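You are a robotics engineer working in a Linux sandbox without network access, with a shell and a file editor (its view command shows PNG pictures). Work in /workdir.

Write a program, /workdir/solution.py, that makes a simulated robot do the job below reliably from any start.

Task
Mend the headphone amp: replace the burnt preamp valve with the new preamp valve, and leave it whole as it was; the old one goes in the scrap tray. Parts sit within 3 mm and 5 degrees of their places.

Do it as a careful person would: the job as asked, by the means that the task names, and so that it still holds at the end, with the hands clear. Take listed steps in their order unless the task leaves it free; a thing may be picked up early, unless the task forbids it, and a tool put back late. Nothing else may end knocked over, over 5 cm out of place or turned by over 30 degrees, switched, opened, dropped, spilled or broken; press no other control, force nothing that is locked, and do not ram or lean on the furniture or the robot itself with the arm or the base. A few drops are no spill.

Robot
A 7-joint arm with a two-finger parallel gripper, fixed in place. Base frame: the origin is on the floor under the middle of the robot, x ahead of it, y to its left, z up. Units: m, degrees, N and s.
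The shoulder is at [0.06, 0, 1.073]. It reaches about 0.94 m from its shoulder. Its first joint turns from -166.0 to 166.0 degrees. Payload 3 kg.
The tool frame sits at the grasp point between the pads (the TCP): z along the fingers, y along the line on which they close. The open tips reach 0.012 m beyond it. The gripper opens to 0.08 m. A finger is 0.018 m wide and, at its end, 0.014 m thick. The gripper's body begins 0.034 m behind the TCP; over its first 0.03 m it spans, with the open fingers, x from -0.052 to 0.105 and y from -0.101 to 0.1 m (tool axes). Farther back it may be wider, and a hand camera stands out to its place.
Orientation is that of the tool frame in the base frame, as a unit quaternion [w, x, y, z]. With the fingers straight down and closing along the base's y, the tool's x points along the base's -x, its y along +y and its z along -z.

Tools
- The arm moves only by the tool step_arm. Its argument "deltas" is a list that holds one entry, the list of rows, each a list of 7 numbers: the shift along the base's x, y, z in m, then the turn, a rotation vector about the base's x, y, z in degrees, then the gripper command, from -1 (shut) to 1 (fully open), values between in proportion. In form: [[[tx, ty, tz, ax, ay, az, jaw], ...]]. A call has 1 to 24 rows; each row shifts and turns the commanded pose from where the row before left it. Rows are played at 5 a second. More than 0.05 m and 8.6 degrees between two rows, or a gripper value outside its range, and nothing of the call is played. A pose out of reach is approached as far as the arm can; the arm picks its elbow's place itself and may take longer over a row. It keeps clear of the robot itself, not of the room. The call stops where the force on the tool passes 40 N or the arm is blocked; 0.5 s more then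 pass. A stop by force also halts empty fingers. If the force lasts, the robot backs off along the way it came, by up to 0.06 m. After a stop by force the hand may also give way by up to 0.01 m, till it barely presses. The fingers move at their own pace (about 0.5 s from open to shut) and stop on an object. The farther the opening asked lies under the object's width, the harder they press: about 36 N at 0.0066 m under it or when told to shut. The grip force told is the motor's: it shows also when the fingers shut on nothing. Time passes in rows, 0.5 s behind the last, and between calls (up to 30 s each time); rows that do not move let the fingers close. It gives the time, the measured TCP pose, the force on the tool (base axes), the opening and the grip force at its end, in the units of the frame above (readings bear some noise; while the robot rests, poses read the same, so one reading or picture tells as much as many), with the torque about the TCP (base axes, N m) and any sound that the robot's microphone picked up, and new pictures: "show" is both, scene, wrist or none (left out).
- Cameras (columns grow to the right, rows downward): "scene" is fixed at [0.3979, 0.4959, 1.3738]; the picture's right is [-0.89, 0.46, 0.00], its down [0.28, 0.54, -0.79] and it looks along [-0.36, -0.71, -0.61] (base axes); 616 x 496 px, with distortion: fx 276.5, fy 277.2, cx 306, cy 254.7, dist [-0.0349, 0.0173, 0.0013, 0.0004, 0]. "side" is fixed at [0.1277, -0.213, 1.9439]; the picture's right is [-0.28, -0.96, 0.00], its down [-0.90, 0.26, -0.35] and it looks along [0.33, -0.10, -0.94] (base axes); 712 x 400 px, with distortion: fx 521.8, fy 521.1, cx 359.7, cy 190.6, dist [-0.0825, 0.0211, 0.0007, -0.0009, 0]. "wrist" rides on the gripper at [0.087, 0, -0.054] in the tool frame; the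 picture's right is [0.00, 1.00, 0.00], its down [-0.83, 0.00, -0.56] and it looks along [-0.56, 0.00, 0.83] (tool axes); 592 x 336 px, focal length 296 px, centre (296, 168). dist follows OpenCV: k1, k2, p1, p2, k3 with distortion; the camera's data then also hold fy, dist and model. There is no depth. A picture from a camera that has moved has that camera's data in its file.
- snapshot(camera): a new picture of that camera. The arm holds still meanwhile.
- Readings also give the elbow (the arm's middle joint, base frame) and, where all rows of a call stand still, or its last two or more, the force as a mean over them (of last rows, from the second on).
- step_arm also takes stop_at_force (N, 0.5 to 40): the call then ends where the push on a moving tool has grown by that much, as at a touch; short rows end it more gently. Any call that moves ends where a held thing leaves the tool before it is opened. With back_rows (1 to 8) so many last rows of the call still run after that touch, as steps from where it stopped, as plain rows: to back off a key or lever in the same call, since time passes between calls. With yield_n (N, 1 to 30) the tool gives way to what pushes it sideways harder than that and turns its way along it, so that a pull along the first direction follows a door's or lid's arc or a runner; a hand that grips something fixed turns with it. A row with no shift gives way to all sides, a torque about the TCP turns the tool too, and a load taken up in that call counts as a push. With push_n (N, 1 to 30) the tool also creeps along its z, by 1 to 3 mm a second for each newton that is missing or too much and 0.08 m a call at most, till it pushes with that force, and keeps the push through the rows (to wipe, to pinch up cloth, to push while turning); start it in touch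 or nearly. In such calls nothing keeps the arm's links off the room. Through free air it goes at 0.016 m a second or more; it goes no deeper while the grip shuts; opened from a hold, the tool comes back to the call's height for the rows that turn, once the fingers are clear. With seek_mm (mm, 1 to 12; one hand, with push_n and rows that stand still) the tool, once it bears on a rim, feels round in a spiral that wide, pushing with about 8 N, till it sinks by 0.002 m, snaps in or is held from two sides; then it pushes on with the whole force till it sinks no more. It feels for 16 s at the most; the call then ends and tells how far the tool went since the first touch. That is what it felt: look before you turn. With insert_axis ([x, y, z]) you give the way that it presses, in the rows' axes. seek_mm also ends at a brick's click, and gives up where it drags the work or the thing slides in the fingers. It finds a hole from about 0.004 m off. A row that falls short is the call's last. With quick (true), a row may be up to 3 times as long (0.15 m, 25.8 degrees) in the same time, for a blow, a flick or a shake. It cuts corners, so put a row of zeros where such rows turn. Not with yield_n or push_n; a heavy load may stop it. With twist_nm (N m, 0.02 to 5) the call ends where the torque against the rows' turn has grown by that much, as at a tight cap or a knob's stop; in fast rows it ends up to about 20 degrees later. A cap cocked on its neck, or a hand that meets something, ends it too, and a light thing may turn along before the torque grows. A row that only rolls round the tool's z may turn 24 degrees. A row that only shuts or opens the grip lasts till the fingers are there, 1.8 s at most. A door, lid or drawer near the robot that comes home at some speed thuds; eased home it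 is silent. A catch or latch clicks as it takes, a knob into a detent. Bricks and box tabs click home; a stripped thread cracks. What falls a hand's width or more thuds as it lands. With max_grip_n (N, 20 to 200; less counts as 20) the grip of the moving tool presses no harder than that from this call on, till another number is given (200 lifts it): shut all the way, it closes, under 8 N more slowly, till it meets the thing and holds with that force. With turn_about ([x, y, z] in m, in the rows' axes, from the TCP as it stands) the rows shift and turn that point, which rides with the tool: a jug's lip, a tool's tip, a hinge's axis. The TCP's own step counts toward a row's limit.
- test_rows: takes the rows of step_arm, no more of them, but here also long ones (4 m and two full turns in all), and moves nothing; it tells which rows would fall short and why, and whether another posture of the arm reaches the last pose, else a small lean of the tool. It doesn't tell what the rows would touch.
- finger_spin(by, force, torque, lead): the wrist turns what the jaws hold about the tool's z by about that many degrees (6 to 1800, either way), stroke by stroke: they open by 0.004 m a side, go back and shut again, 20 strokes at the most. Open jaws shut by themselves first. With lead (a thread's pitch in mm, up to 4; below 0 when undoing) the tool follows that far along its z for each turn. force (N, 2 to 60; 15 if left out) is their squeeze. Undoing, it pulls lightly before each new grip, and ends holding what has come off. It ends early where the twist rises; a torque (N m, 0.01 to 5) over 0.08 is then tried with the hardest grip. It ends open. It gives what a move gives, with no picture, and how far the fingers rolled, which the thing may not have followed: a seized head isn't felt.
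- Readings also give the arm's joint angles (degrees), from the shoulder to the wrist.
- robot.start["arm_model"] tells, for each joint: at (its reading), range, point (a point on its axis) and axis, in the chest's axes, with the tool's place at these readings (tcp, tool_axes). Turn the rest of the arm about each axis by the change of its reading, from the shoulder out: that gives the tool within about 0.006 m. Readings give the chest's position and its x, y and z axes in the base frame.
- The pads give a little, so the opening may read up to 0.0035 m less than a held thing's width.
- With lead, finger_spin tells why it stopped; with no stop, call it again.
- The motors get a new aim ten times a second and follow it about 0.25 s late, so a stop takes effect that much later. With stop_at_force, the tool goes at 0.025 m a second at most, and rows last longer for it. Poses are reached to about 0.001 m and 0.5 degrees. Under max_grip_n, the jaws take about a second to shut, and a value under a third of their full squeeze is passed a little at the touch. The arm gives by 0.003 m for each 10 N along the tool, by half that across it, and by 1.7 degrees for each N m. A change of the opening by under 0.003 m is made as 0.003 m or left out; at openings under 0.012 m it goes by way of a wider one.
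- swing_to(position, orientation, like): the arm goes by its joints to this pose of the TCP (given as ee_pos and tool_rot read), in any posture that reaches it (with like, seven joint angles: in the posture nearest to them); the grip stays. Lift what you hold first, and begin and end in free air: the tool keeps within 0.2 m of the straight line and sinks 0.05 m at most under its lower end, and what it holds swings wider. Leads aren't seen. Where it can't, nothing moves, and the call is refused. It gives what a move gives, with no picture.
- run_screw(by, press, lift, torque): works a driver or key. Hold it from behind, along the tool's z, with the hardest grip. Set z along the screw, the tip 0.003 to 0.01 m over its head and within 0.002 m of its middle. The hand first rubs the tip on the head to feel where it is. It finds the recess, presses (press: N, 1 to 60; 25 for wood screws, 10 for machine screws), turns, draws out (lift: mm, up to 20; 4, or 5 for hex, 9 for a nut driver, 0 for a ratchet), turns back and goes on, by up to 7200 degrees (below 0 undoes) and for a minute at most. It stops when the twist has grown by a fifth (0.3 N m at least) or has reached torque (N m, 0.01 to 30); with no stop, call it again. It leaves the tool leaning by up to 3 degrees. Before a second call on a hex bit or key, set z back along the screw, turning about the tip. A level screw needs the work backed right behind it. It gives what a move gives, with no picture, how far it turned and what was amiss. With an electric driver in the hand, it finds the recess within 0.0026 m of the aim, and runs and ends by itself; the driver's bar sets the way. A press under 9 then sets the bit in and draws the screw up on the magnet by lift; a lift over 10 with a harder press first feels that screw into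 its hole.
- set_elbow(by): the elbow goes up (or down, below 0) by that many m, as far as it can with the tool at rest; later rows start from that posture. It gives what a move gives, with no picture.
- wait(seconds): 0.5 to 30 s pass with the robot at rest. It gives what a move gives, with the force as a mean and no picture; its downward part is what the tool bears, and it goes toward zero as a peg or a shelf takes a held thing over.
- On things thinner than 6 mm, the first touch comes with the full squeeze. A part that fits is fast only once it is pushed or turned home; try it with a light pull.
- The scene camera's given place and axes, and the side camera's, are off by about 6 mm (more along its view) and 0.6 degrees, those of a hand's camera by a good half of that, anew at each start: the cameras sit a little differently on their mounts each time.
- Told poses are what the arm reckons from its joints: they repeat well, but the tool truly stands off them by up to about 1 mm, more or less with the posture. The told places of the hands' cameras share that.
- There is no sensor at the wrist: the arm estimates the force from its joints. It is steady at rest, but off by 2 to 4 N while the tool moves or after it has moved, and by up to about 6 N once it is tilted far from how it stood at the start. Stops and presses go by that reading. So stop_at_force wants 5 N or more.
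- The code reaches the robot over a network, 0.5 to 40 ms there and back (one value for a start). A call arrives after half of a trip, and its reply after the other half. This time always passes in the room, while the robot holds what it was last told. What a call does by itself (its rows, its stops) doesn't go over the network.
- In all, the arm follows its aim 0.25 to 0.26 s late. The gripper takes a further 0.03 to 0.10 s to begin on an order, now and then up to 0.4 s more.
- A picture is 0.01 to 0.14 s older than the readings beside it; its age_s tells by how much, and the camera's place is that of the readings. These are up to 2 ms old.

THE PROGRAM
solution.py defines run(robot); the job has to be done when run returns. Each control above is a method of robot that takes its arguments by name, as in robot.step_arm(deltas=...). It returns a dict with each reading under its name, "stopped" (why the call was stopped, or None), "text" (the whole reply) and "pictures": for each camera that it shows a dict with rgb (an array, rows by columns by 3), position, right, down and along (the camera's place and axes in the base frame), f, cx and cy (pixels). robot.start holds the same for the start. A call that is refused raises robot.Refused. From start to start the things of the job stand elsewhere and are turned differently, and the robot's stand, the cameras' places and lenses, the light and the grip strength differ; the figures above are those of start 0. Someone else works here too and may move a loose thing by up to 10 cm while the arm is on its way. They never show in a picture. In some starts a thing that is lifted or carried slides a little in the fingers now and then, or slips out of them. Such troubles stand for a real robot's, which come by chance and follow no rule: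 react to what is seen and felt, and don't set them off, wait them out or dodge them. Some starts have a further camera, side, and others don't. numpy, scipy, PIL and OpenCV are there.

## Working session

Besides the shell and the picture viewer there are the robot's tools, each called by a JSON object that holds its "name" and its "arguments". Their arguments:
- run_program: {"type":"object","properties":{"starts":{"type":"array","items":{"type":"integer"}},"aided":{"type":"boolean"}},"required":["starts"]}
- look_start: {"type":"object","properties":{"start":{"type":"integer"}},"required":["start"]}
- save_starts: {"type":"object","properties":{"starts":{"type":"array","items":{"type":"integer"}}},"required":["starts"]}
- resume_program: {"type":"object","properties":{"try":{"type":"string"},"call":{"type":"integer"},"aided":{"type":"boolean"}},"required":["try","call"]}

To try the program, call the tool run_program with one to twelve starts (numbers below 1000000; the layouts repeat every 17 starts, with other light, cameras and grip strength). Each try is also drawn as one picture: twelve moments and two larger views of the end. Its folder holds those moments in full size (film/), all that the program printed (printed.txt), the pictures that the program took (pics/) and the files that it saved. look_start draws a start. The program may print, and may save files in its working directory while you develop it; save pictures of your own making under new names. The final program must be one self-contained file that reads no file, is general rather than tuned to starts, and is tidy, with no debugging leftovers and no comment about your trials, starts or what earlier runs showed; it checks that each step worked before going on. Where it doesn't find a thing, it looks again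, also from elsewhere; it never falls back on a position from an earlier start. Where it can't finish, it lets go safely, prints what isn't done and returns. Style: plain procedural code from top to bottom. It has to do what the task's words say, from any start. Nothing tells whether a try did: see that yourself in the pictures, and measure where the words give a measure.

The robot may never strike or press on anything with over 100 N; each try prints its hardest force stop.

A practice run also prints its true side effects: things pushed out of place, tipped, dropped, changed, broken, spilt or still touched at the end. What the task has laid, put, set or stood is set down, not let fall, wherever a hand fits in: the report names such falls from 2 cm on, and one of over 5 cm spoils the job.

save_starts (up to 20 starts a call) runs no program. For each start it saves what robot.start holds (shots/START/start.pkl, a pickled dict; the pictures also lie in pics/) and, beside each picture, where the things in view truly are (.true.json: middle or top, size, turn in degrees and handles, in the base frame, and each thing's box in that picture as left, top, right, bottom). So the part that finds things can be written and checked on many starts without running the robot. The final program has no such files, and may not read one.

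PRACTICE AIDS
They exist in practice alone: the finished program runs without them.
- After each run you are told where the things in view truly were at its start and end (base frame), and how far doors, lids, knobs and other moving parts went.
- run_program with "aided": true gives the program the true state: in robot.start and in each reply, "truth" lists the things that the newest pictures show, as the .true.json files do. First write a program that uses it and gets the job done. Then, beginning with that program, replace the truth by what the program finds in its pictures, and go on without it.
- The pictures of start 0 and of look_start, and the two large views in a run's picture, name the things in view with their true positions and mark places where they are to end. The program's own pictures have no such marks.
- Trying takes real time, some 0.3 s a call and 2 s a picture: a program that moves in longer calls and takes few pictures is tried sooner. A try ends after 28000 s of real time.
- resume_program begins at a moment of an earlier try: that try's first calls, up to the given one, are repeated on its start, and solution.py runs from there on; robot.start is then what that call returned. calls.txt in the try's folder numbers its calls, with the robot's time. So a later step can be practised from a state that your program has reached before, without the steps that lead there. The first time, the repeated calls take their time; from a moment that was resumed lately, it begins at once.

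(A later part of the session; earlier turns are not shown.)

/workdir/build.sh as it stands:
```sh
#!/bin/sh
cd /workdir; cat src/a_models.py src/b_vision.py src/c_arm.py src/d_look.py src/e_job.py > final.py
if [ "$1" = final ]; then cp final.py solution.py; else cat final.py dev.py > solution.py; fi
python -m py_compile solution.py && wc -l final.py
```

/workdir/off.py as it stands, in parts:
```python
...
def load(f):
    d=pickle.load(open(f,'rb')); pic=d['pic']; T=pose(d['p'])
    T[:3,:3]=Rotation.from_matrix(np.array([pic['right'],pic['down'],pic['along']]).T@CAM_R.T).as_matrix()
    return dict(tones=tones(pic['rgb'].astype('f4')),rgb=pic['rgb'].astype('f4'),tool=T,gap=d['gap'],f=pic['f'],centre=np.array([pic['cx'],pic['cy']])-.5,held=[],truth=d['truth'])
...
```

View /workdir/runs/019_start21/film.png

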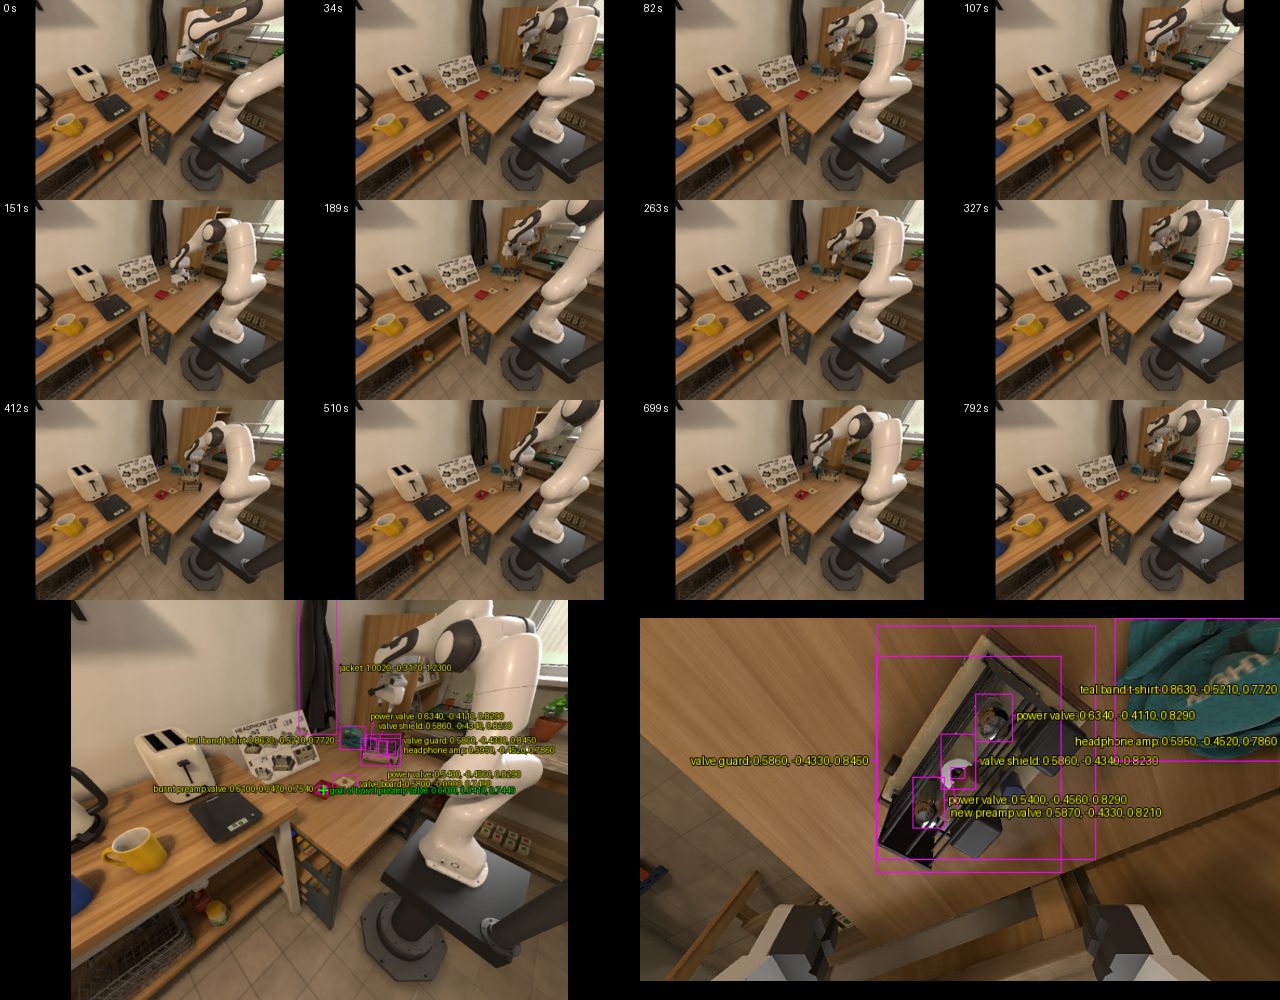

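View /workdir/runs/019_start22/film.png

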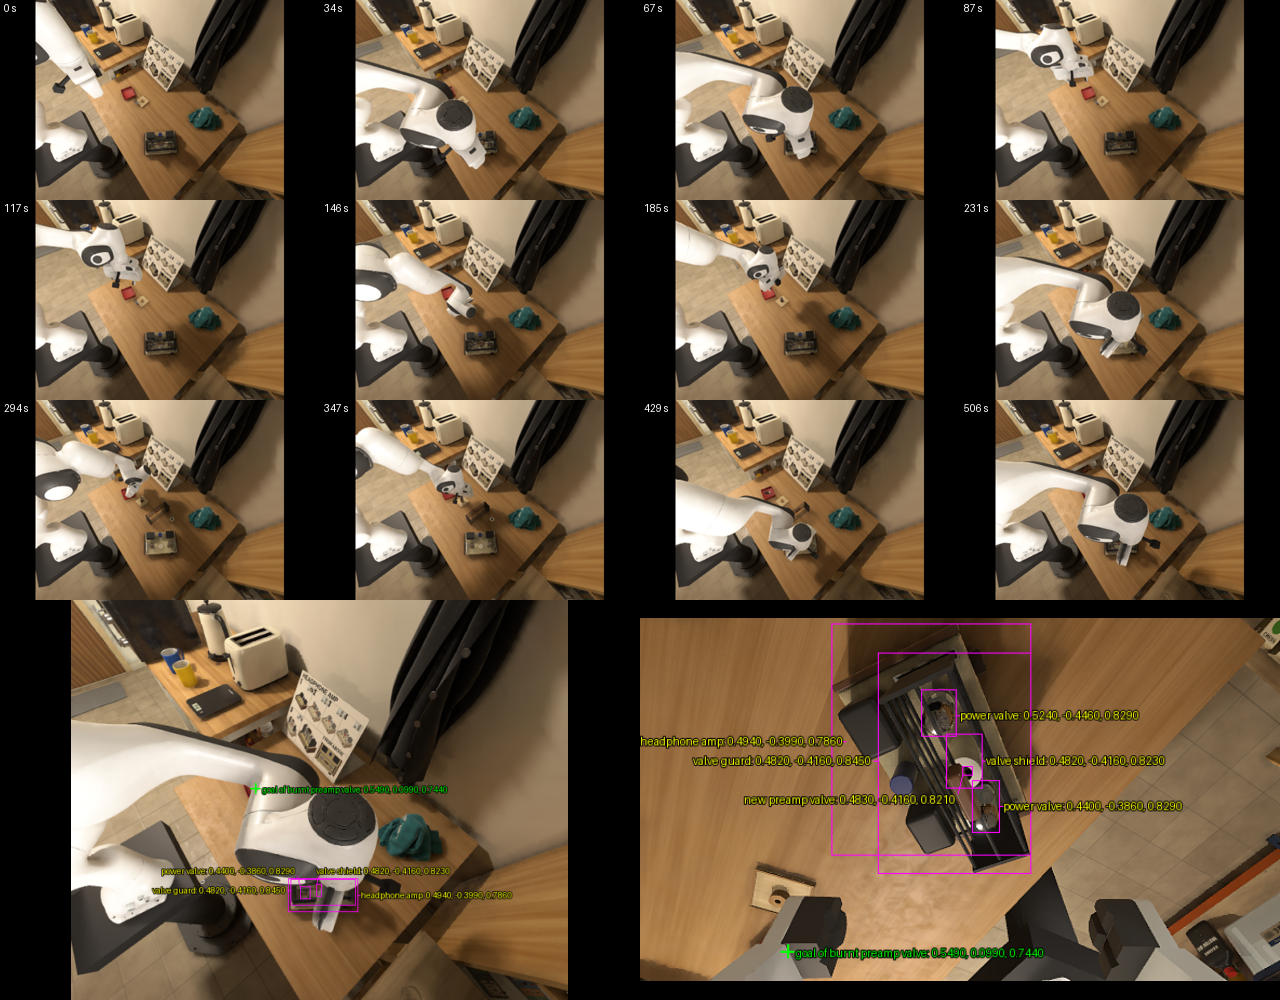

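```bash
cd /workdir; ls runs/019_start22 runs/019_start22/pics | head -90; grep -v -i "step_arm\|swing_to" runs/019_start21/calls.txt | head; head -5 runs/019_start21/calls.txt | cut -c1-300
```

```text
runs/019_start22:
calls.txt
film
film.png
pics
printed.txt
solution.py

runs/019_start22/pics:
000_scene.json
000_scene.png
000_side.json
000_side.png
000_wrist.json
000_wrist.png
003_wrist.json
003_wrist.png
007_wrist.json
007_wrist.png
010_wrist.json
010_wrist.png
014_wrist.json
014_wrist.png
018_wrist.json
018_wrist.png
022_wrist.json
022_wrist.png
027_wrist.json
027_wrist.png
031_wrist.json
031_wrist.png
036_wrist.json
036_wrist.png
041_wrist.json
041_wrist.png
046_wrist.json
046_wrist.png
051_wrist.json
051_wrist.png
055_wrist.json
055_wrist.png
059_wrist.json
059_wrist.png
063_wrist.json
063_wrist.png
067_wrist.json
067_wrist.png
072_wrist.json
072_wrist.png
077_wrist.json
077_wrist.png
083_wrist.json
083_wrist.png
095_wrist.json
095_wrist.png
106_wrist.json
106_wrist.png
111_wrist.json
111_wrist.png
115_wrist.json
115_wrist.png
121_wrist.json
121_wrist.png
132_wrist.json
132_wrist.png
145_wrist.json
145_wrist.png
156_wrist.json
156_wrist.png
166_wrist.json
166_wrist.png
178_wrist.json
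178_wrist.png
188_wrist.json
188_wrist.png
193_wrist.json
193_wrist.png
197_wrist.json
197_wrist.png
203_wrist.json
203_wrist.png
213_wrist.json
213_wrist.png
215_wrist.json
215_wrist.png
227_wrist.json
227_wrist.png
231_wrist.json
231_wrist.png
236_wrist.json
1 2.4 s swing_to
2 3.1 s step_arm
3 4.1 s step_arm
4 5.6 s swing_to
5 6.3 s step_arm
```

```bash
cd /workdir && python -c "
from PIL import Image
ims=[Image.open(f'runs/019_start22/pics/{n}_wrist.png').convert('RGB') for n in ('188','193','197','203')]
W,H=ims[0].size
o=Image.new('RGB',(2*W,2*H))
for i,m in enumerate(ims): o.paste(m,((i%2)*W,(i//2)*H))
o.save('tmp/chk22.png')"
```

```text
(no output)
```

View /workdir/tmp/chk22.png

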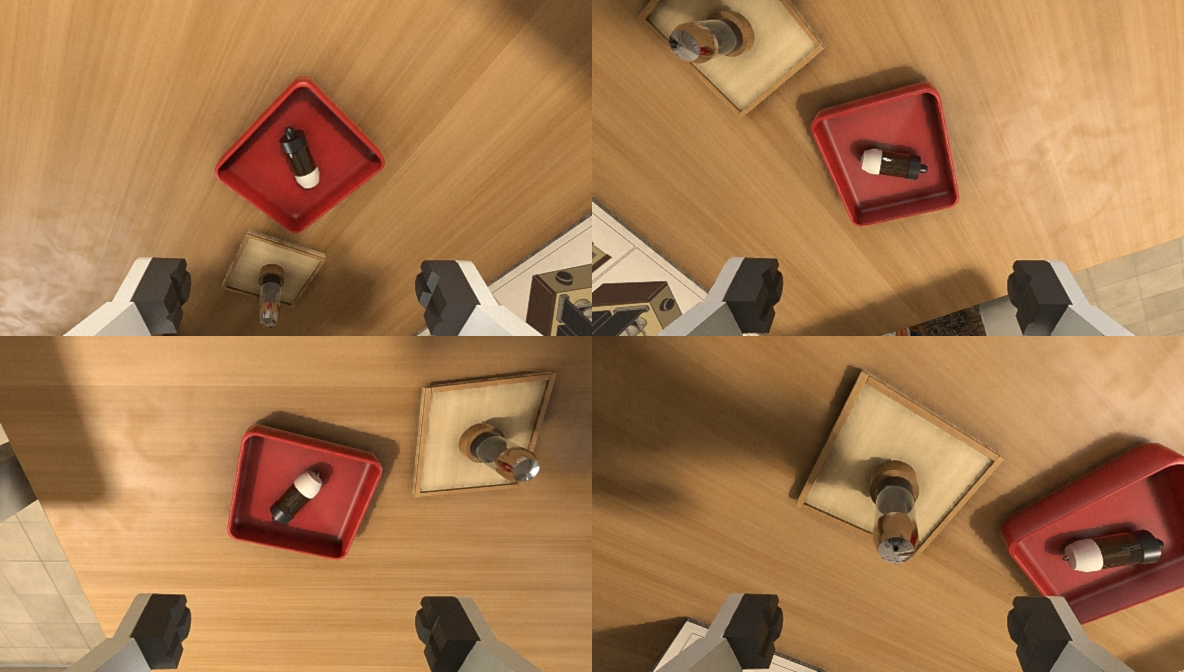

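{"name": "run_program", "arguments": {"starts": [18,19,23,24,25,26,27,28,29,32,33]}}

```text
start 18: the program ran to its end; ended at 576 s after 302 calls; force stops 0; side effects: none; picture: runs/020_start18/film.png
truly, at the start (base frame, m): headphone amp middle [0.804, 0.12, 0.786], turned -93.0 degrees; valve shield middle [0.783, 0.121, 0.823], turned -93.0 degrees; valve guard middle [0.783, 0.121, 0.845], turned -93.0 degrees; power valve middle [0.786, 0.173, 0.829], turned -93.0 degrees; power valve middle [0.78, 0.069, 0.829], turned -93.0 degrees; new preamp valve middle [0.5, 0.488, 0.758], turned 58.0 degrees; scrap tray inside top [0.412, 0.552, 0.744], turned -43.0 degrees; cress seedling middle [0.792, -0.297, 0.913], turned 125.0 degrees
truly, at the end (base frame, m): headphone amp middle [0.804, 0.12, 0.786], turned -93.0 degrees; valve shield middle [0.784, 0.121, 0.823], turned -95.0 degrees; valve guard middle [0.784, 0.121, 0.845], turned -93.0 degrees; power valve middle [0.786, 0.173, 0.829], turned -93.0 degrees; power valve middle [0.78, 0.069, 0.829], turned -93.0 degrees; new preamp valve middle [0.784, 0.121, 0.821], turned 178.0 degrees; burnt preamp valve middle [0.411, 0.551, 0.754], turned -136.0 degrees; scrap tray inside top [0.412, 0.552, 0.744], turned -43.0 degrees; teal band t-shirt middle [1.014, 0.348, 0.772], its own corners (two of the hem, then the upper outer ends) [[0.961, 0.289, 0.741], [1.006, 0.346, 0.741], [1.118, 0.313, 0.741], [0.921, 0.364, 0.741]], the middle of its top edge [1.089, 0.391, 0.745], 21% lying open
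truly, parts that move: heated propagator warmth selector turns from 0 (shut) to 150 (open) degrees: 0 at the start, 0 to 0 on the way, 0 at the end; heated propagator lamp switch turns from 0 (shut) to 48 (open) degrees: -0 at the start, -0 to -0 on the way, -0 at the end; kitchen scale tare button slides from 0 (shut) to 2 (open) mm: -0 at the start, -0 to -0 on the way, -0 at the end
The amp is mended.

start 19: the program ran to its end; ended at 586 s after 304 calls; force stops 0; side effects: none; picture: runs/020_start19/film.png
truly, at the start (base frame, m): headphone amp middle [0.693, 0.039, 0.786], turned -40.0 degrees; valve shield middle [0.68, 0.024, 0.823], turned -40.0 degrees; valve guard middle [0.68, 0.024, 0.845], turned -40.0 degrees; power valve middle [0.639, 0.057, 0.829], turned -40.0 degrees; power valve middle [0.72, -0.01, 0.829], turned -40.0 degrees; new preamp valve middle [0.588, 0.445, 0.756], turned 125.0 degrees; scrap tray inside top [0.457, 0.512, 0.744], turned -45.0 degrees; valve board middle [0.539, 0.417, 0.749], turned -45.0 degrees; scrap tray middle [0.457, 0.512, 0.752], turned -45.0 degrees
truly, at the end (base frame, m): headphone amp middle [0.693, 0.039, 0.786], turned -40.0 degrees; valve shield middle [0.679, 0.024, 0.823], turned -40.0 degrees; valve guard middle [0.68, 0.023, 0.845], turned -40.0 degrees; power valve middle [0.639, 0.057, 0.829], turned -40.0 degrees; power valve middle [0.72, -0.01, 0.829], turned -40.0 degrees; new preamp valve middle [0.68, 0.023, 0.821], turned 171.0 degrees; burnt preamp valve middle [0.458, 0.515, 0.754], turned -122.0 degrees; scrap tray inside top [0.457, 0.512, 0.744], turned -46.0 degrees; cress seedling middle [0.827, -0.332, 0.913], turned 125.0 degrees
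truly, parts that move: heated propagator warmth selector turns from 0 (shut) to 150 (open) degrees: 0 at the start, 0 to 0 on the way, 0 at the end; kitchen scale tare button slides from 0 (shut) to 2 (open) mm: -0 at the start, -0 to -0 on the way, -0 at the end
The amp is mended.

start 23: the program ran to its end; ended at 552 s after 301 calls; force stops 0; side effects: none; picture: runs/020_start23/film.png
truly, at the start (base frame, m): headphone amp middle [0.582, -0.383, 0.786], turned -119.0 degrees; valve shield middle [0.564, -0.373, 0.823], turned -119.0 degrees; valve guard middle [0.564, -0.373, 0.845], turned -119.0 degrees; power valve middle [0.589, -0.328, 0.829], turned -119.0 degrees; power valve middle [0.538, -0.419, 0.829], turned -119.0 degrees; new preamp valve middle [0.625, -0.117, 0.756], turned 72.0 degrees; burnt preamp valve middle [0.564, -0.373, 0.821], turned -119.0 degrees; scrap tray inside top [0.619, -0.004, 0.744], turned -82.0 degrees; valve board middle [0.624, -0.143, 0.749], turned -88.0 degrees; scrap tray middle [0.619, -0.004, 0.752], turned -82.0 degrees
truly, at the end (base frame, m): headphone amp middle [0.582, -0.383, 0.786], turned -119.0 degrees; valve shield middle [0.563, -0.374, 0.823], turned -120.0 degrees; valve guard middle [0.563, -0.373, 0.845], turned -119.0 degrees; power valve middle [0.589, -0.328, 0.829], turned -119.0 degrees; power valve middle [0.538, -0.419, 0.829], turned -119.0 degrees; new preamp valve middle [0.564, -0.373, 0.821], turned 127.0 degrees; burnt preamp valve middle [0.616, -0.004, 0.754], turned 170.0 degrees; scrap tray inside top [0.619, -0.004, 0.744], turned -82.0 degrees; valve board middle [0.625, -0.143, 0.749], turned -88.0 degrees
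truly, parts that move: kitchen scale tare button slides from 0 (shut) to 2 (open) mm: -0 at the start, -0 to -0 on the way, -0 at the end; toaster browning dial turns from 0 (shut) to 250 (open) degrees: 100 at the start, 100 to 100 on the way, 100 at the end
The amp is mended.

start 24: the program ran to its end; ended at 562 s after 297 calls; force stops 0; side effects: none; picture: runs/020_start24/film.png
truly, at the start (base frame, m): headphone amp middle [0.77, 0.212, 0.786], turned -65.0 degrees; valve shield middle [0.751, 0.203, 0.823], turned -65.0 degrees; valve guard middle [0.751, 0.203, 0.845], turned -65.0 degrees; power valve middle [0.729, 0.25, 0.829], turned -65.0 degrees; power valve middle [0.773, 0.156, 0.829], turned -65.0 degrees; new preamp valve middle [0.482, 0.446, 0.75], turned -50.0 degrees; scrap tray inside top [0.402, 0.448, 0.744], turned -23.0 degrees; scrap tray middle [0.402, 0.448, 0.752], turned -23.0 degrees; valve board middle [0.514, 0.379, 0.749], turned -23.0 degrees; kitchen scale tare button middle [0.105, 0.735, 0.899], slid to -0.0 (shut 0.0, open 0.002)
truly, at the end (base frame, m): headphone amp middle [0.77, 0.212, 0.786], turned -65.0 degrees; valve shield middle [0.752, 0.204, 0.823], turned -66.0 degrees; valve guard middle [0.751, 0.204, 0.845], turned -65.0 degrees; power valve middle [0.729, 0.25, 0.829], turned -65.0 degrees; power valve middle [0.773, 0.156, 0.829], turned -65.0 degrees; new preamp valve middle [0.752, 0.203, 0.821], turned -136.0 degrees; burnt preamp valve middle [0.398, 0.448, 0.754], turned -117.0 degrees; scrap tray inside top [0.402, 0.448, 0.744], turned -23.0 degrees; teal band t-shirt middle [1.014, 0.278, 0.772], its own corners (two of the hem, then the upper outer ends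) [[0.961, 0.218, 0.741], [1.006, 0.275, 0.741], [1.118, 0.243, 0.741], [0.921, 0.293, 0.741]], the middle of its top edge [1.089, 0.321, 0.745], 21% lying open; valve board middle [0.515, 0.379, 0.749], turned -23.0 degrees; jacket middle [0.968, 0.52, 1.23], turned -40.0 degrees
truly, parts that move: kitchen scale tare button slides from 0 (shut) to 2 (open) mm: -0 at the start, -0 to -0 on the way, -0 at the end
The amp is mended.

start 25: the program ran to its end; ended at 537 s after 288 calls; force stops 0; side effects: none; picture: runs/020_start25/film.png
truly, at the start (base frame, m): headphone amp middle [0.797, 0.173, 0.786], turned -46.0 degrees; valve shield middle [0.783, 0.159, 0.823], turned -46.0 degrees; valve guard middle [0.783, 0.159, 0.845], turned -46.0 degrees; power valve middle [0.746, 0.196, 0.829], turned -46.0 degrees; power valve middle [0.819, 0.121, 0.829], turned -46.0 degrees; new preamp valve middle [0.561, 0.389, 0.76], turned 171.0 degrees; scrap tray inside top [0.455, 0.453, 0.744], turned -47.0 degrees; scrap tray middle [0.455, 0.453, 0.752], turned -47.0 degrees; valve board middle [0.55, 0.348, 0.749], turned -57.0 degrees
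truly, at the end (base frame, m): headphone amp middle [0.797, 0.173, 0.786], turned -46.0 degrees; valve shield middle [0.783, 0.159, 0.823], turned 41.0 degrees; valve guard middle [0.782, 0.159, 0.845], turned -46.0 degrees; power valve middle [0.746, 0.196, 0.829], turned -46.0 degrees; power valve middle [0.819, 0.121, 0.829], turned -46.0 degrees; new preamp valve middle [0.783, 0.159, 0.821], turned -150.0 degrees; burnt preamp valve middle [0.452, 0.459, 0.754], turned -137.0 degrees; scrap tray inside top [0.455, 0.453, 0.744], turned -47.0 degrees; teal band t-shirt middle [1.049, 0.242, 0.772], its own corners (two of the hem, then the upper outer ends) [[0.996, 0.183, 0.741], [1.041, 0.24, 0.741], [1.154, 0.207, 0.741], [0.956, 0.258, 0.741]], the middle of its top edge [1.124, 0.285, 0.745], 21% lying open; jacket middle [1.003, 0.484, 1.23], turned -40.0 degrees
truly, parts that move: kitchen scale tare button slides from 0 (shut) to 2 (open) mm: -0 at the start, -0 to -0 on the way, -0 at the end
Setback: the valve shield slipped out of the fingers.
The amp is mended.

start 26: the program ran to its end; ended at 838 s after 425 calls; force stops 0; side effects: none; picture: runs/020_start26/film.png
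truly, at the start (base frame, m): headphone amp middle [0.74, -0.005, 0.786], turned -11.0 degrees; valve shield middle [0.737, -0.026, 0.823], turned -11.0 degrees; valve guard middle [0.737, -0.026, 0.845], turned -11.0 degrees; power valve middle [0.686, -0.016, 0.829], turned -11.0 degrees; power valve middle [0.788, -0.035, 0.829], turned -11.0 degrees; new preamp valve middle [0.581, 0.34, 0.756], turned 132.0 degrees; scrap tray inside top [0.505, 0.424, 0.744], turned -35.0 degrees
truly, at the end (base frame, m): headphone amp middle [0.74, -0.005, 0.786], turned -11.0 degrees; valve shield middle [0.737, -0.025, 0.823], turned -4.0 degrees; valve guard middle [0.736, -0.026, 0.845], turned -11.0 degrees; power valve middle [0.686, -0.016, 0.829], turned -11.0 degrees; power valve middle [0.788, -0.035, 0.829], turned -11.0 degrees; new preamp valve middle [0.738, -0.026, 0.821], turned -130.0 degrees; burnt preamp valve middle [0.504, 0.428, 0.754], turned 58.0 degrees; scrap tray inside top [0.505, 0.424, 0.744], turned -35.0 degrees; cress seedling middle [0.863, -0.438, 0.913], turned 125.0 degrees
truly, parts that move: kitchen scale tare button slides from 0 (shut) to 2 (open) mm: -0 at the start, -0 to -0 on the way, -0 at the end; heated propagator lamp switch turns from 0 (shut) to 48 (open) degrees: -0 at the start, -0 to -0 on the way, -0 at the end; heated propagator warmth selector turns from 0 (shut) to 150 (open) degrees: 0 at the start, 0 to 0 on the way, 0 at the end
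The amp is mended.

start 27: the program ran to its end; ended at 582 s after 297 calls; force stops 0; side effects: none; picture: runs/020_start27/film.png
truly, at the start (base frame, m): headphone amp middle [0.829, 0.112, 0.786], turned -17.0 degrees; valve shield middle [0.823, 0.093, 0.823], turned -17.0 degrees; valve guard middle [0.823, 0.093, 0.845], turned -17.0 degrees; power valve middle [0.773, 0.108, 0.829], turned -17.0 degrees; power valve middle [0.873, 0.077, 0.829], turned -17.0 degrees; new preamp valve middle [0.573, 0.343, 0.757], turned 146.0 degrees; scrap tray inside top [0.474, 0.451, 0.744], turned -43.0 degrees
truly, at the end (base frame, m): headphone amp middle [0.829, 0.112, 0.786], turned -17.0 degrees; valve shield middle [0.824, 0.093, 0.823], turned -28.0 degrees; valve guard middle [0.823, 0.093, 0.845], turned -17.0 degrees; power valve middle [0.773, 0.108, 0.829], turned -17.0 degrees; power valve middle [0.873, 0.077, 0.829], turned -17.0 degrees; new preamp valve middle [0.824, 0.093, 0.821], turned 138.0 degrees; burnt preamp valve middle [0.474, 0.449, 0.754], turned 61.0 degrees; scrap tray inside top [0.474, 0.451, 0.744], turned -43.0 degrees; teal band t-shirt middle [1.049, 0.242, 0.772], its own corners (two of the hem, then the upper outer ends) [[0.996, 0.183, 0.741], [1.041, 0.24, 0.741], [1.154, 0.207, 0.741], [0.956, 0.258, 0.741]], the middle of its top edge [1.124, 0.285, 0.745], 21% lying open; heated propagator lamp switch middle [1.092, -0.272, 0.885], turned to -0.0 degrees (shut 0.0, open 48.0)
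truly, parts that move: kitchen scale tare button slides from 0 (shut) to 2 (open) mm: -0 at the start, -0 to -0 on the way, -0 at the end; heated propagator lamp switch turns from 0 (shut) to 48 (open) degrees: -0 at the start, -0 to -0 on the way, -0 at the end; heated propagator warmth selector turns from 0 (shut) to 150 (open) degrees: 0 at the start, 0 to 0 on the way, 0 at the end
The amp is mended.

start 28: the program ran to its end; ended at 512 s after 273 calls; force stops 0; side effects: none; picture: runs/020_start28/film.png
truly, at the start (base frame, m): headphone amp middle [0.654, -0.457, 0.786], turned -38.0 degrees; valve shield middle [0.642, -0.473, 0.823], turned -38.0 degrees; valve guard middle [0.642, -0.473, 0.845], turned -38.0 degrees; power valve middle [0.601, -0.441, 0.829], turned -38.0 degrees; power valve middle [0.682, -0.505, 0.829], turned -38.0 degrees; new preamp valve middle [0.527, -0.243, 0.756], turned -101.0 degrees; burnt preamp valve middle [0.642, -0.473, 0.821], turned -38.0 degrees; scrap tray inside top [0.564, -0.11, 0.744], turned -91.0 degrees
truly, at the end (base frame, m): headphone amp middle [0.654, -0.457, 0.786], turned -38.0 degrees; valve shield middle [0.642, -0.474, 0.823], turned -27.0 degrees; valve guard middle [0.641, -0.473, 0.845], turned -38.0 degrees; power valve middle [0.601, -0.441, 0.829], turned -38.0 degrees; power valve middle [0.682, -0.505, 0.829], turned -38.0 degrees; new preamp valve middle [0.642, -0.474, 0.821], turned 147.0 degrees; burnt preamp valve middle [0.566, -0.111, 0.754], turned 3.0 degrees; scrap tray inside top [0.564, -0.11, 0.744], turned -91.0 degrees; teal band t-shirt middle [0.863, -0.671, 0.772], its own corners (two of the hem, then the upper outer ends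) [[0.784, -0.675, 0.741], [0.856, -0.667, 0.741], [0.912, -0.769, 0.741], [0.808, -0.594, 0.741]], the middle of its top edge [0.947, -0.693, 0.745], 21% lying open; jacket middle [1.002, -0.467, 1.23], turned -85.0 degrees; valve board middle [0.584, -0.246, 0.749], turned -100.0 degrees
truly, parts that move: kitchen scale tare button slides from 0 (shut) to 2 (open) mm: -0 at the start, -0 to -0 on the way, -0 at the end; toaster browning dial turns from 0 (shut) to 250 (open) degrees: 100 at the start, 100 to 100 on the way, 100 at the end; toaster lever slides from 0 (shut) to 76 (open) mm: -0 at the start, -0 to -0 on the way, -0 at the end
The amp is mended.

start 29: the program ran to its end; ended at 564 s after 297 calls; force stops 0; side effects: none; picture: runs/020_start29/film.png
truly, at the start (base frame, m): headphone amp middle [0.738, -0.027, 0.786], turned -54.0 degrees; valve shield middle [0.721, -0.039, 0.823], turned -54.0 degrees; valve guard middle [0.721, -0.039, 0.845], turned -54.0 degrees; power valve middle [0.691, 0.003, 0.829], turned -54.0 degrees; power valve middle [0.752, -0.081, 0.829], turned -54.0 degrees; new preamp valve middle [0.579, 0.404, 0.758], turned 93.0 degrees; scrap tray inside top [0.502, 0.488, 0.744], turned -45.0 degrees
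truly, at the end (base frame, m): headphone amp middle [0.738, -0.027, 0.786], turned -54.0 degrees; valve shield middle [0.721, -0.039, 0.823], turned -54.0 degrees; valve guard middle [0.721, -0.039, 0.845], turned -54.0 degrees; power valve middle [0.691, 0.003, 0.829], turned -54.0 degrees; power valve middle [0.752, -0.081, 0.829], turned -54.0 degrees; new preamp valve middle [0.721, -0.039, 0.821], turned 170.0 degrees; burnt preamp valve middle [0.503, 0.482, 0.754], turned 45.0 degrees; scrap tray inside top [0.502, 0.488, 0.744], turned -45.0 degrees; cress seedling middle [0.863, -0.368, 0.913], turned 125.0 degrees; heated propagator warmth selector middle [1.076, -0.298, 0.894], turned to 0.0 degrees (shut 0.0, open 150.0); heated propagator lamp switch middle [1.127, -0.236, 0.885], turned to -0.0 degrees (shut 0.0, open 48.0)
truly, parts that move: heated propagator warmth selector turns from 0 (shut) to 150 (open) degrees: 0 at the start, 0 to 0 on the way, 0 at the end; heated propagator lamp switch turns from 0 (shut) to 48 (open) degrees: -0 at the start, -0 to -0 on the way, -0 at the end; kitchen scale tare button slides from 0 (shut) to 2 (open) mm: -0 at the start, -0 to -0 on the way, -0 at the end
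The amp is mended.

start 32: the program ran to its end; ended at 514 s after 270 calls; force stops 0; side effects: none; picture: runs/020_start32/film.png
truly, at the start (base frame, m): headphone amp middle [0.539, -0.569, 0.786], turned -150.0 degrees; valve shield middle [0.529, -0.551, 0.823], turned -150.0 degrees; valve guard middle [0.529, -0.551, 0.845], turned -150.0 degrees; power valve middle [0.574, -0.526, 0.829], turned -150.0 degrees; power valve middle [0.484, -0.577, 0.829], turned -150.0 degrees; new preamp valve middle [0.638, -0.119, 0.755], turned -137.0 degrees; scrap tray inside top [0.599, 0.042, 0.744], turned -83.0 degrees
truly, at the end (base frame, m): headphone amp middle [0.539, -0.569, 0.786], turned -150.0 degrees; valve shield middle [0.529, -0.551, 0.823], turned -151.0 degrees; valve guard middle [0.529, -0.551, 0.845], turned -150.0 degrees; power valve middle [0.574, -0.526, 0.829], turned -150.0 degrees; power valve middle [0.484, -0.577, 0.829], turned -150.0 degrees; new preamp valve middle [0.529, -0.552, 0.821], turned 119.0 degrees; burnt preamp valve middle [0.596, 0.041, 0.754], turned -180.0 degrees; scrap tray inside top [0.599, 0.042, 0.744], turned -83.0 degrees; teal band t-shirt middle [0.863, -0.521, 0.772], its own corners (two of the hem, then the upper outer ends) [[0.784, -0.525, 0.741], [0.856, -0.517, 0.741], [0.912, -0.619, 0.741], [0.808, -0.444, 0.741]], the middle of its top edge [0.947, -0.543, 0.745], 21% lying open; heated propagator lamp switch middle [0.53, -0.914, 0.885], turned to -0.0 degrees (shut 0.0, open 48.0); heated propagator warmth selector middle [0.45, -0.921, 0.894], turned to 0.0 degrees (shut 0.0, open 150.0); cress seedling middle [0.25, -0.82, 0.913], turned 80.0 degrees
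truly, parts that move: kitchen scale tare button slides from 0 (shut) to 2 (open) mm: -0 at the start, -0 to -0 on the way, -0 at the end; heated propagator lamp switch turns from 0 (shut) to 48 (open) degrees: -0 at the start, -0 to -0 on the way, -0 at the end; heated propagator warmth selector turns from 0 (shut) to 150 (open) degrees: 0 at the start, 0 to 0 on the way, 0 at the end
The amp is mended.

start 33: the program ran to its end; ended at 640 s after 330 calls; force stops 0; side effects: none; picture: runs/020_start33/film.png
truly, at the start (base frame, m): headphone amp middle [0.76, 0.048, 0.786], turned -21.0 degrees; valve shield middle [0.752, 0.029, 0.823], turned -21.0 degrees; valve guard middle [0.752, 0.029, 0.845], turned -21.0 degrees; power valve middle [0.704, 0.047, 0.829], turned -21.0 degrees; power valve middle [0.801, 0.01, 0.829], turned -21.0 degrees; new preamp valve middle [0.689, 0.396, 0.758], turned 12.0 degrees; scrap tray inside top [0.585, 0.492, 0.744], turned -51.0 degrees
truly, at the end (base frame, m): headphone amp middle [0.76, 0.048, 0.786], turned -21.0 degrees; valve shield middle [0.752, 0.028, 0.823], turned -21.0 degrees; valve guard middle [0.752, 0.028, 0.845], turned -21.0 degrees; power valve middle [0.704, 0.047, 0.829], turned -21.0 degrees; power valve middle [0.801, 0.01, 0.829], turned -21.0 degrees; new preamp valve middle [0.753, 0.029, 0.821], turned 113.0 degrees; burnt preamp valve middle [0.584, 0.497, 0.754], turned 37.0 degrees; scrap tray inside top [0.585, 0.492, 0.744], turned -51.0 degrees; cress seedling middle [0.933, -0.368, 0.913], turned 125.0 degrees
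truly, parts that move: kitchen scale tare button slides from 0 (shut) to 2 (open) mm: -0 at the start, -0 to -0 on the way, -0 at the end
Setback: the valve guard is not where it was.
The amp is mended.
```

```bash
cd /workdir && ls runs | tail -60 | tr '\n' ' '; python - <<'EOF'
import pickle, glob
for run in sorted(glob.glob('runs/01[3-5]_start*')):
    out=[]
    for f in sorted(glob.glob(run+'/v*.pkl')):
        d=pickle.load(open(f,'rb'))
        for t in d.get('truth') or []:
            if t['name']=='valve shield':
                k=[x for x in t if 'turn' in x or 'yaw' in x]
                out.append((d['n'], d['PLACE']['shield'][0][:2], t[k[0]]))
    s=[]; last=None
    for o in out:
        if o[1:]!=last: s.append(o)
        last=o[1:]
    print(run, s)
EOF
```

```text
006_start8 007_start3 008_start3 009_start3 010_start3 011_start0 011_start1 011_start2 011_start3 012_start10 012_start11 012_start13 012_start14 012_start15 012_start16 012_start7 012_start8 013_start10 013_start12 013_start13 013_start14 013_start16 013_start7 014_start4 014_start5 014_start6 014_start9 015_start4 015_start5 015_start6 015_start9 016_start1 016_start11 016_start6 016_start9 017_start10 017_start15 017_start2 017_start7 018_start12 018_start2 018_start7 018_start8 019_start17 019_start20 019_start21 019_start22 019_start30 019_start31 020_start18 020_start19 020_start23 020_start24 020_start25 020_start26 020_start27 020_start28 020_start29 020_start32 020_start33 runs/013_start10 [(0, 'am', -17.0), (31, 'to', 0.0), (32, 'ro', 0.0), (43, 'to', -18.0), (44, 'ro', -18.0), (47, 'am', -18.0)]
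runs/013_start12 [(0, 'am', -54.0), (31, 'to', -60.0), (32, 'ro', -60.0), (43, 'ro', -58.0)]
runs/013_start13 [(0, 'am', -94.0), (39, 'to', -90.0), (40, 'ro', -90.0), (51, 'to', -94.0), (52, 'ro', -94.0), (55, 'am', -94.0)]
runs/013_start14 [(0, 'am', 1.0), (31, 'to', 30.0), (32, 'ro', 30.0), (47, 'to', 0.0), (48, 'ro', 0.0), (51, 'am', 0.0)]
runs/013_start16 [(0, 'am', -21.0), (26, 'to', -15.0), (27, 'ro', -15.0), (38, 'to', -20.0), (39, 'ro', -20.0), (42, 'am', -20.0)]
runs/013_start7 [(0, 'am', -65.0), (31, 'to', -60.0), (32, 'ro', -60.0), (43, 'to', -65.0), (44, 'ro', -65.0), (47, 'am', -65.0)]
runs/014_start4 [(0, 'am', -155.0), (37, 'ro', -155.0), (43, 'am', -155.0), (44, 'to', -136.0), (45, 'ro', -136.0)]
runs/014_start5 [(0, 'am', -36.0), (28, 'ro', -60.0)]
runs/014_start6 [(0, 'am', -119.0), (33, 'ro', -119.0)]
runs/014_start9 [(0, 'am', -11.0), (58, 'ro', -11.0), (64, 'am', -11.0), (65, 'to', 15.0), (66, 'ro', 16.0)]
runs/015_start4 [(0, 'am', -155.0), (31, 'ro', -155.0), (50, 'to', -129.0), (51, 'ro', -129.0), (58, 'to', -104.0), (60, 'ro', -104.0), (63, 'am', -104.0)]
runs/015_start5 [(0, 'am', -36.0), (26, 'ro', -37.0)]
runs/015_start6 [(0, 'am', -119.0)]
runs/015_start9 [(0, 'am', -11.0), (126, 'ro', -9.0), (132, 'am', -9.0), (133, 'to', 2.0), (134, 'ro', 2.0)]
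```

```bash
cd /workdir && ls runs/020_start27/pics/*wrist.png | sed 's/.*\///' | tr '\n' ' '; echo; ls runs/020_start26/pics/*wrist.png | sed 's/.*\///' | tr '\n' ' '
```

```text
000_wrist.png 003_wrist.png 007_wrist.png 010_wrist.png 014_wrist.png 018_wrist.png 023_wrist.png 027_wrist.png 031_wrist.png 036_wrist.png 041_wrist.png 046_wrist.png 051_wrist.png 056_wrist.png 060_wrist.png 065_wrist.png 070_wrist.png 075_wrist.png 080_wrist.png 087_wrist.png 096_wrist.png 108_wrist.png 112_wrist.png 117_wrist.png 124_wrist.png 132_wrist.png 143_wrist.png 147_wrist.png 152_wrist.png 158_wrist.png 168_wrist.png 181_wrist.png 191_wrist.png 203_wrist.png 214_wrist.png 225_wrist.png 229_wrist.png 233_wrist.png 239_wrist.png 249_wrist.png 251_wrist.png 262_wrist.png 267_wrist.png 271_wrist.png 276_wrist.png 285_wrist.png 287_wrist.png 298_wrist.png 302_wrist.png 306_wrist.png 312_wrist.png 320_wrist.png 323_wrist.png 331_wrist.png 335_wrist.png 340_wrist.png 
000_wrist.png 003_wrist.png 007_wrist.png 010_wrist.png 014_wrist.png 018_wrist.png 022_wrist.png 026_wrist.png 030_wrist.png 035_wrist.png 040_wrist.png 045_wrist.png 050_wrist.png 055_wrist.png 060_wrist.png 065_wrist.png 070_wrist.png 075_wrist.png 080_wrist.png 087_wrist.png 096_wrist.png 106_wrist.png 110_wrist.png 115_wrist.png 122_wrist.png 130_wrist.png 142_wrist.png 146_wrist.png 151_wrist.png 157_wrist.png 166_wrist.png 177_wrist.png 181_wrist.png 186_wrist.png 192_wrist.png 201_wrist.png 211_wrist.png 215_wrist.png 219_wrist.png 225_wrist.png 234_wrist.png 244_wrist.png 249_wrist.png 253_wrist.png 258_wrist.png 268_wrist.png 279_wrist.png 283_wrist.png 287_wrist.png 292_wrist.png 303_wrist.png 315_wrist.png 326_wrist.png 337_wrist.png 347_wrist.png 358_wrist.png 362_wrist.png 366_wrist.png 371_wrist.png 381_wrist.png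 383_wrist.png 394_wrist.png 399_wrist.png 403_wrist.png 408_wrist.png 417_wrist.png 420_wrist.png 430_wrist.png 434_wrist.png 438_wrist.png 444_wrist.png 452_wrist.png 454_wrist.png 465_wrist.png 469_wrist.png 473_wrist.png 
```

```bash
cd /workdir && python -c "
from PIL import Image
ns=('181','191','203','276','285','287')
ims=[Image.open(f'runs/020_start27/pics/{n}_wrist.png').convert('RGB') for n in ns]
W,H=ims[0].size
o=Image.new('RGB',(2*W,3*H))
for i,m in enumerate(ims): o.paste(m,((i%2)*W,(i//2)*H))
o.save('tmp/chk27.png')
ns=('096','106','130','142','166','177','201','211','234','244','268','279')
ims=[Image.open(f'runs/020_start26/pics/{n}_wrist.png').convert('RGB').resize((444,252)) for n in ns]
W,H=ims[0].size
o=Image.new('RGB',(3*W,4*H))
for i,m in enumerate(ims): o.paste(m,((i%3)*W,(i//3)*H))
o.save('tmp/chk26.png')
"
```

```text
(no output)
```

View /workdir/tmp/chk27.png

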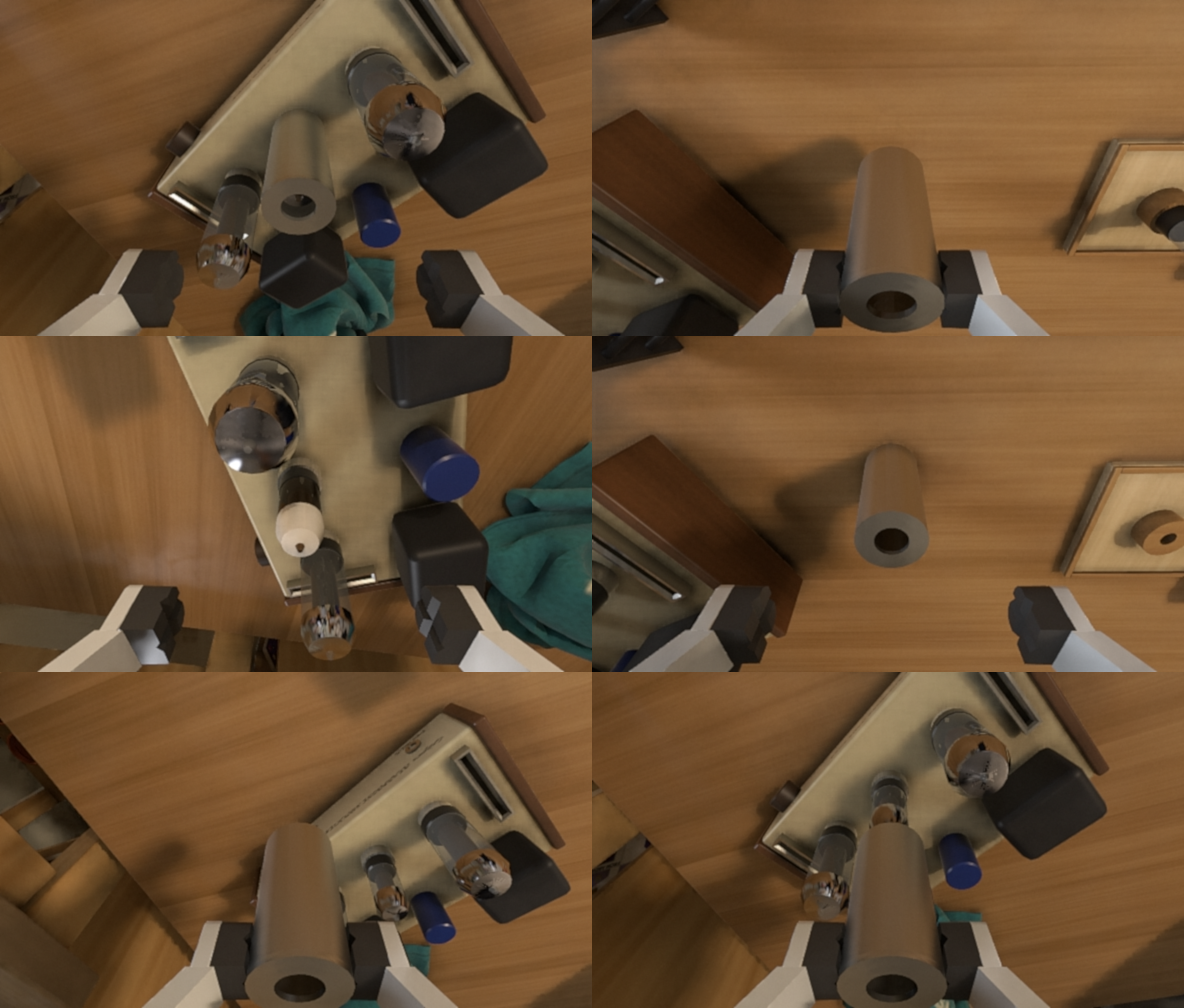

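View /workdir/tmp/chk26.png

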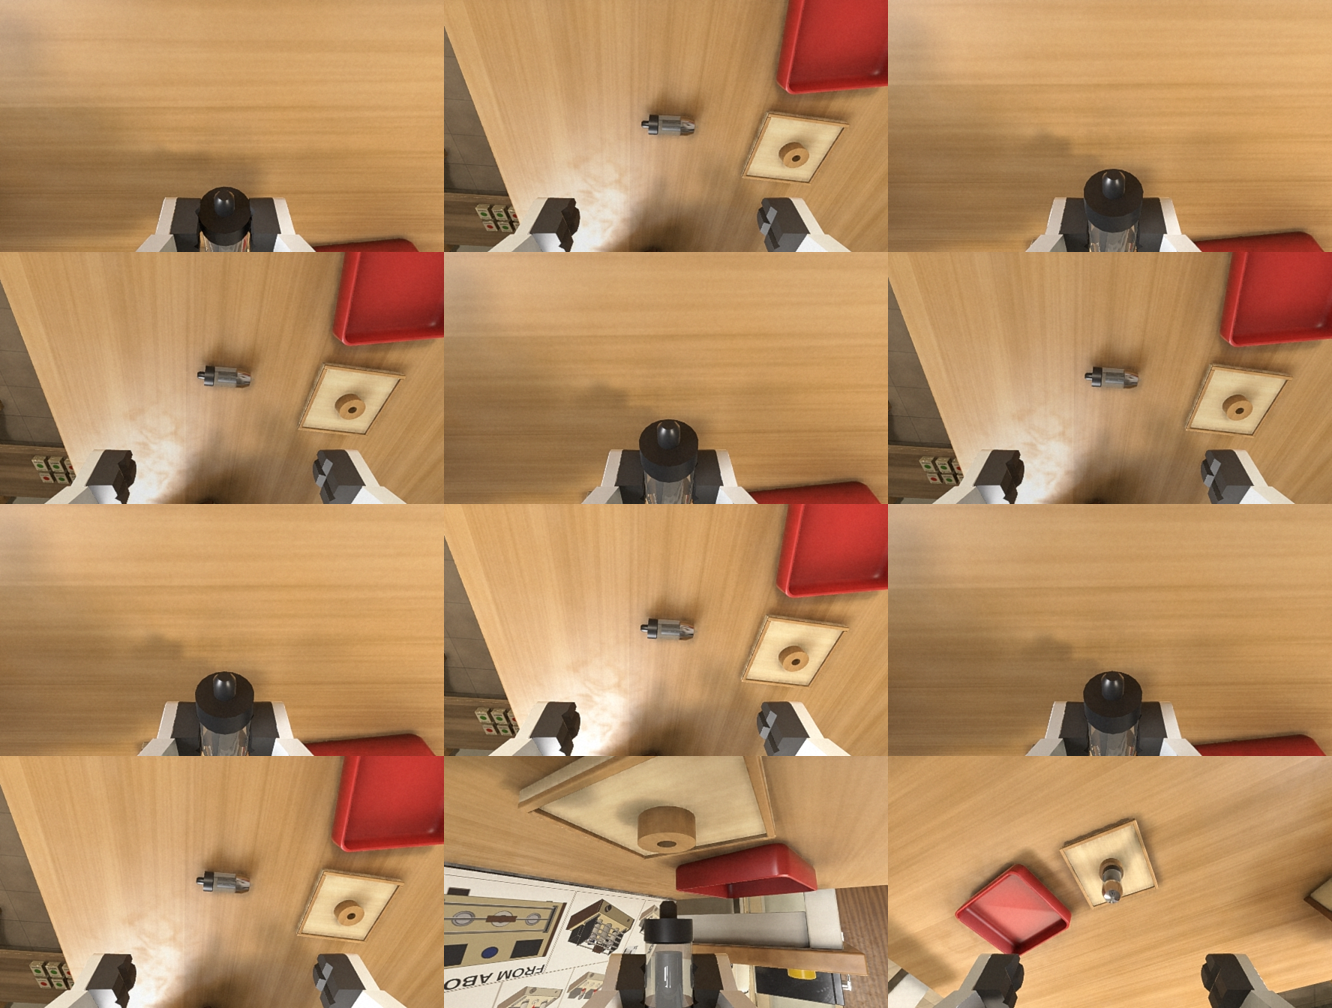

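```bash
cd /workdir && cp final.py final_v1.py && cp -r src src_bak20 && ./build.sh
```

```text
1464 final.py
```

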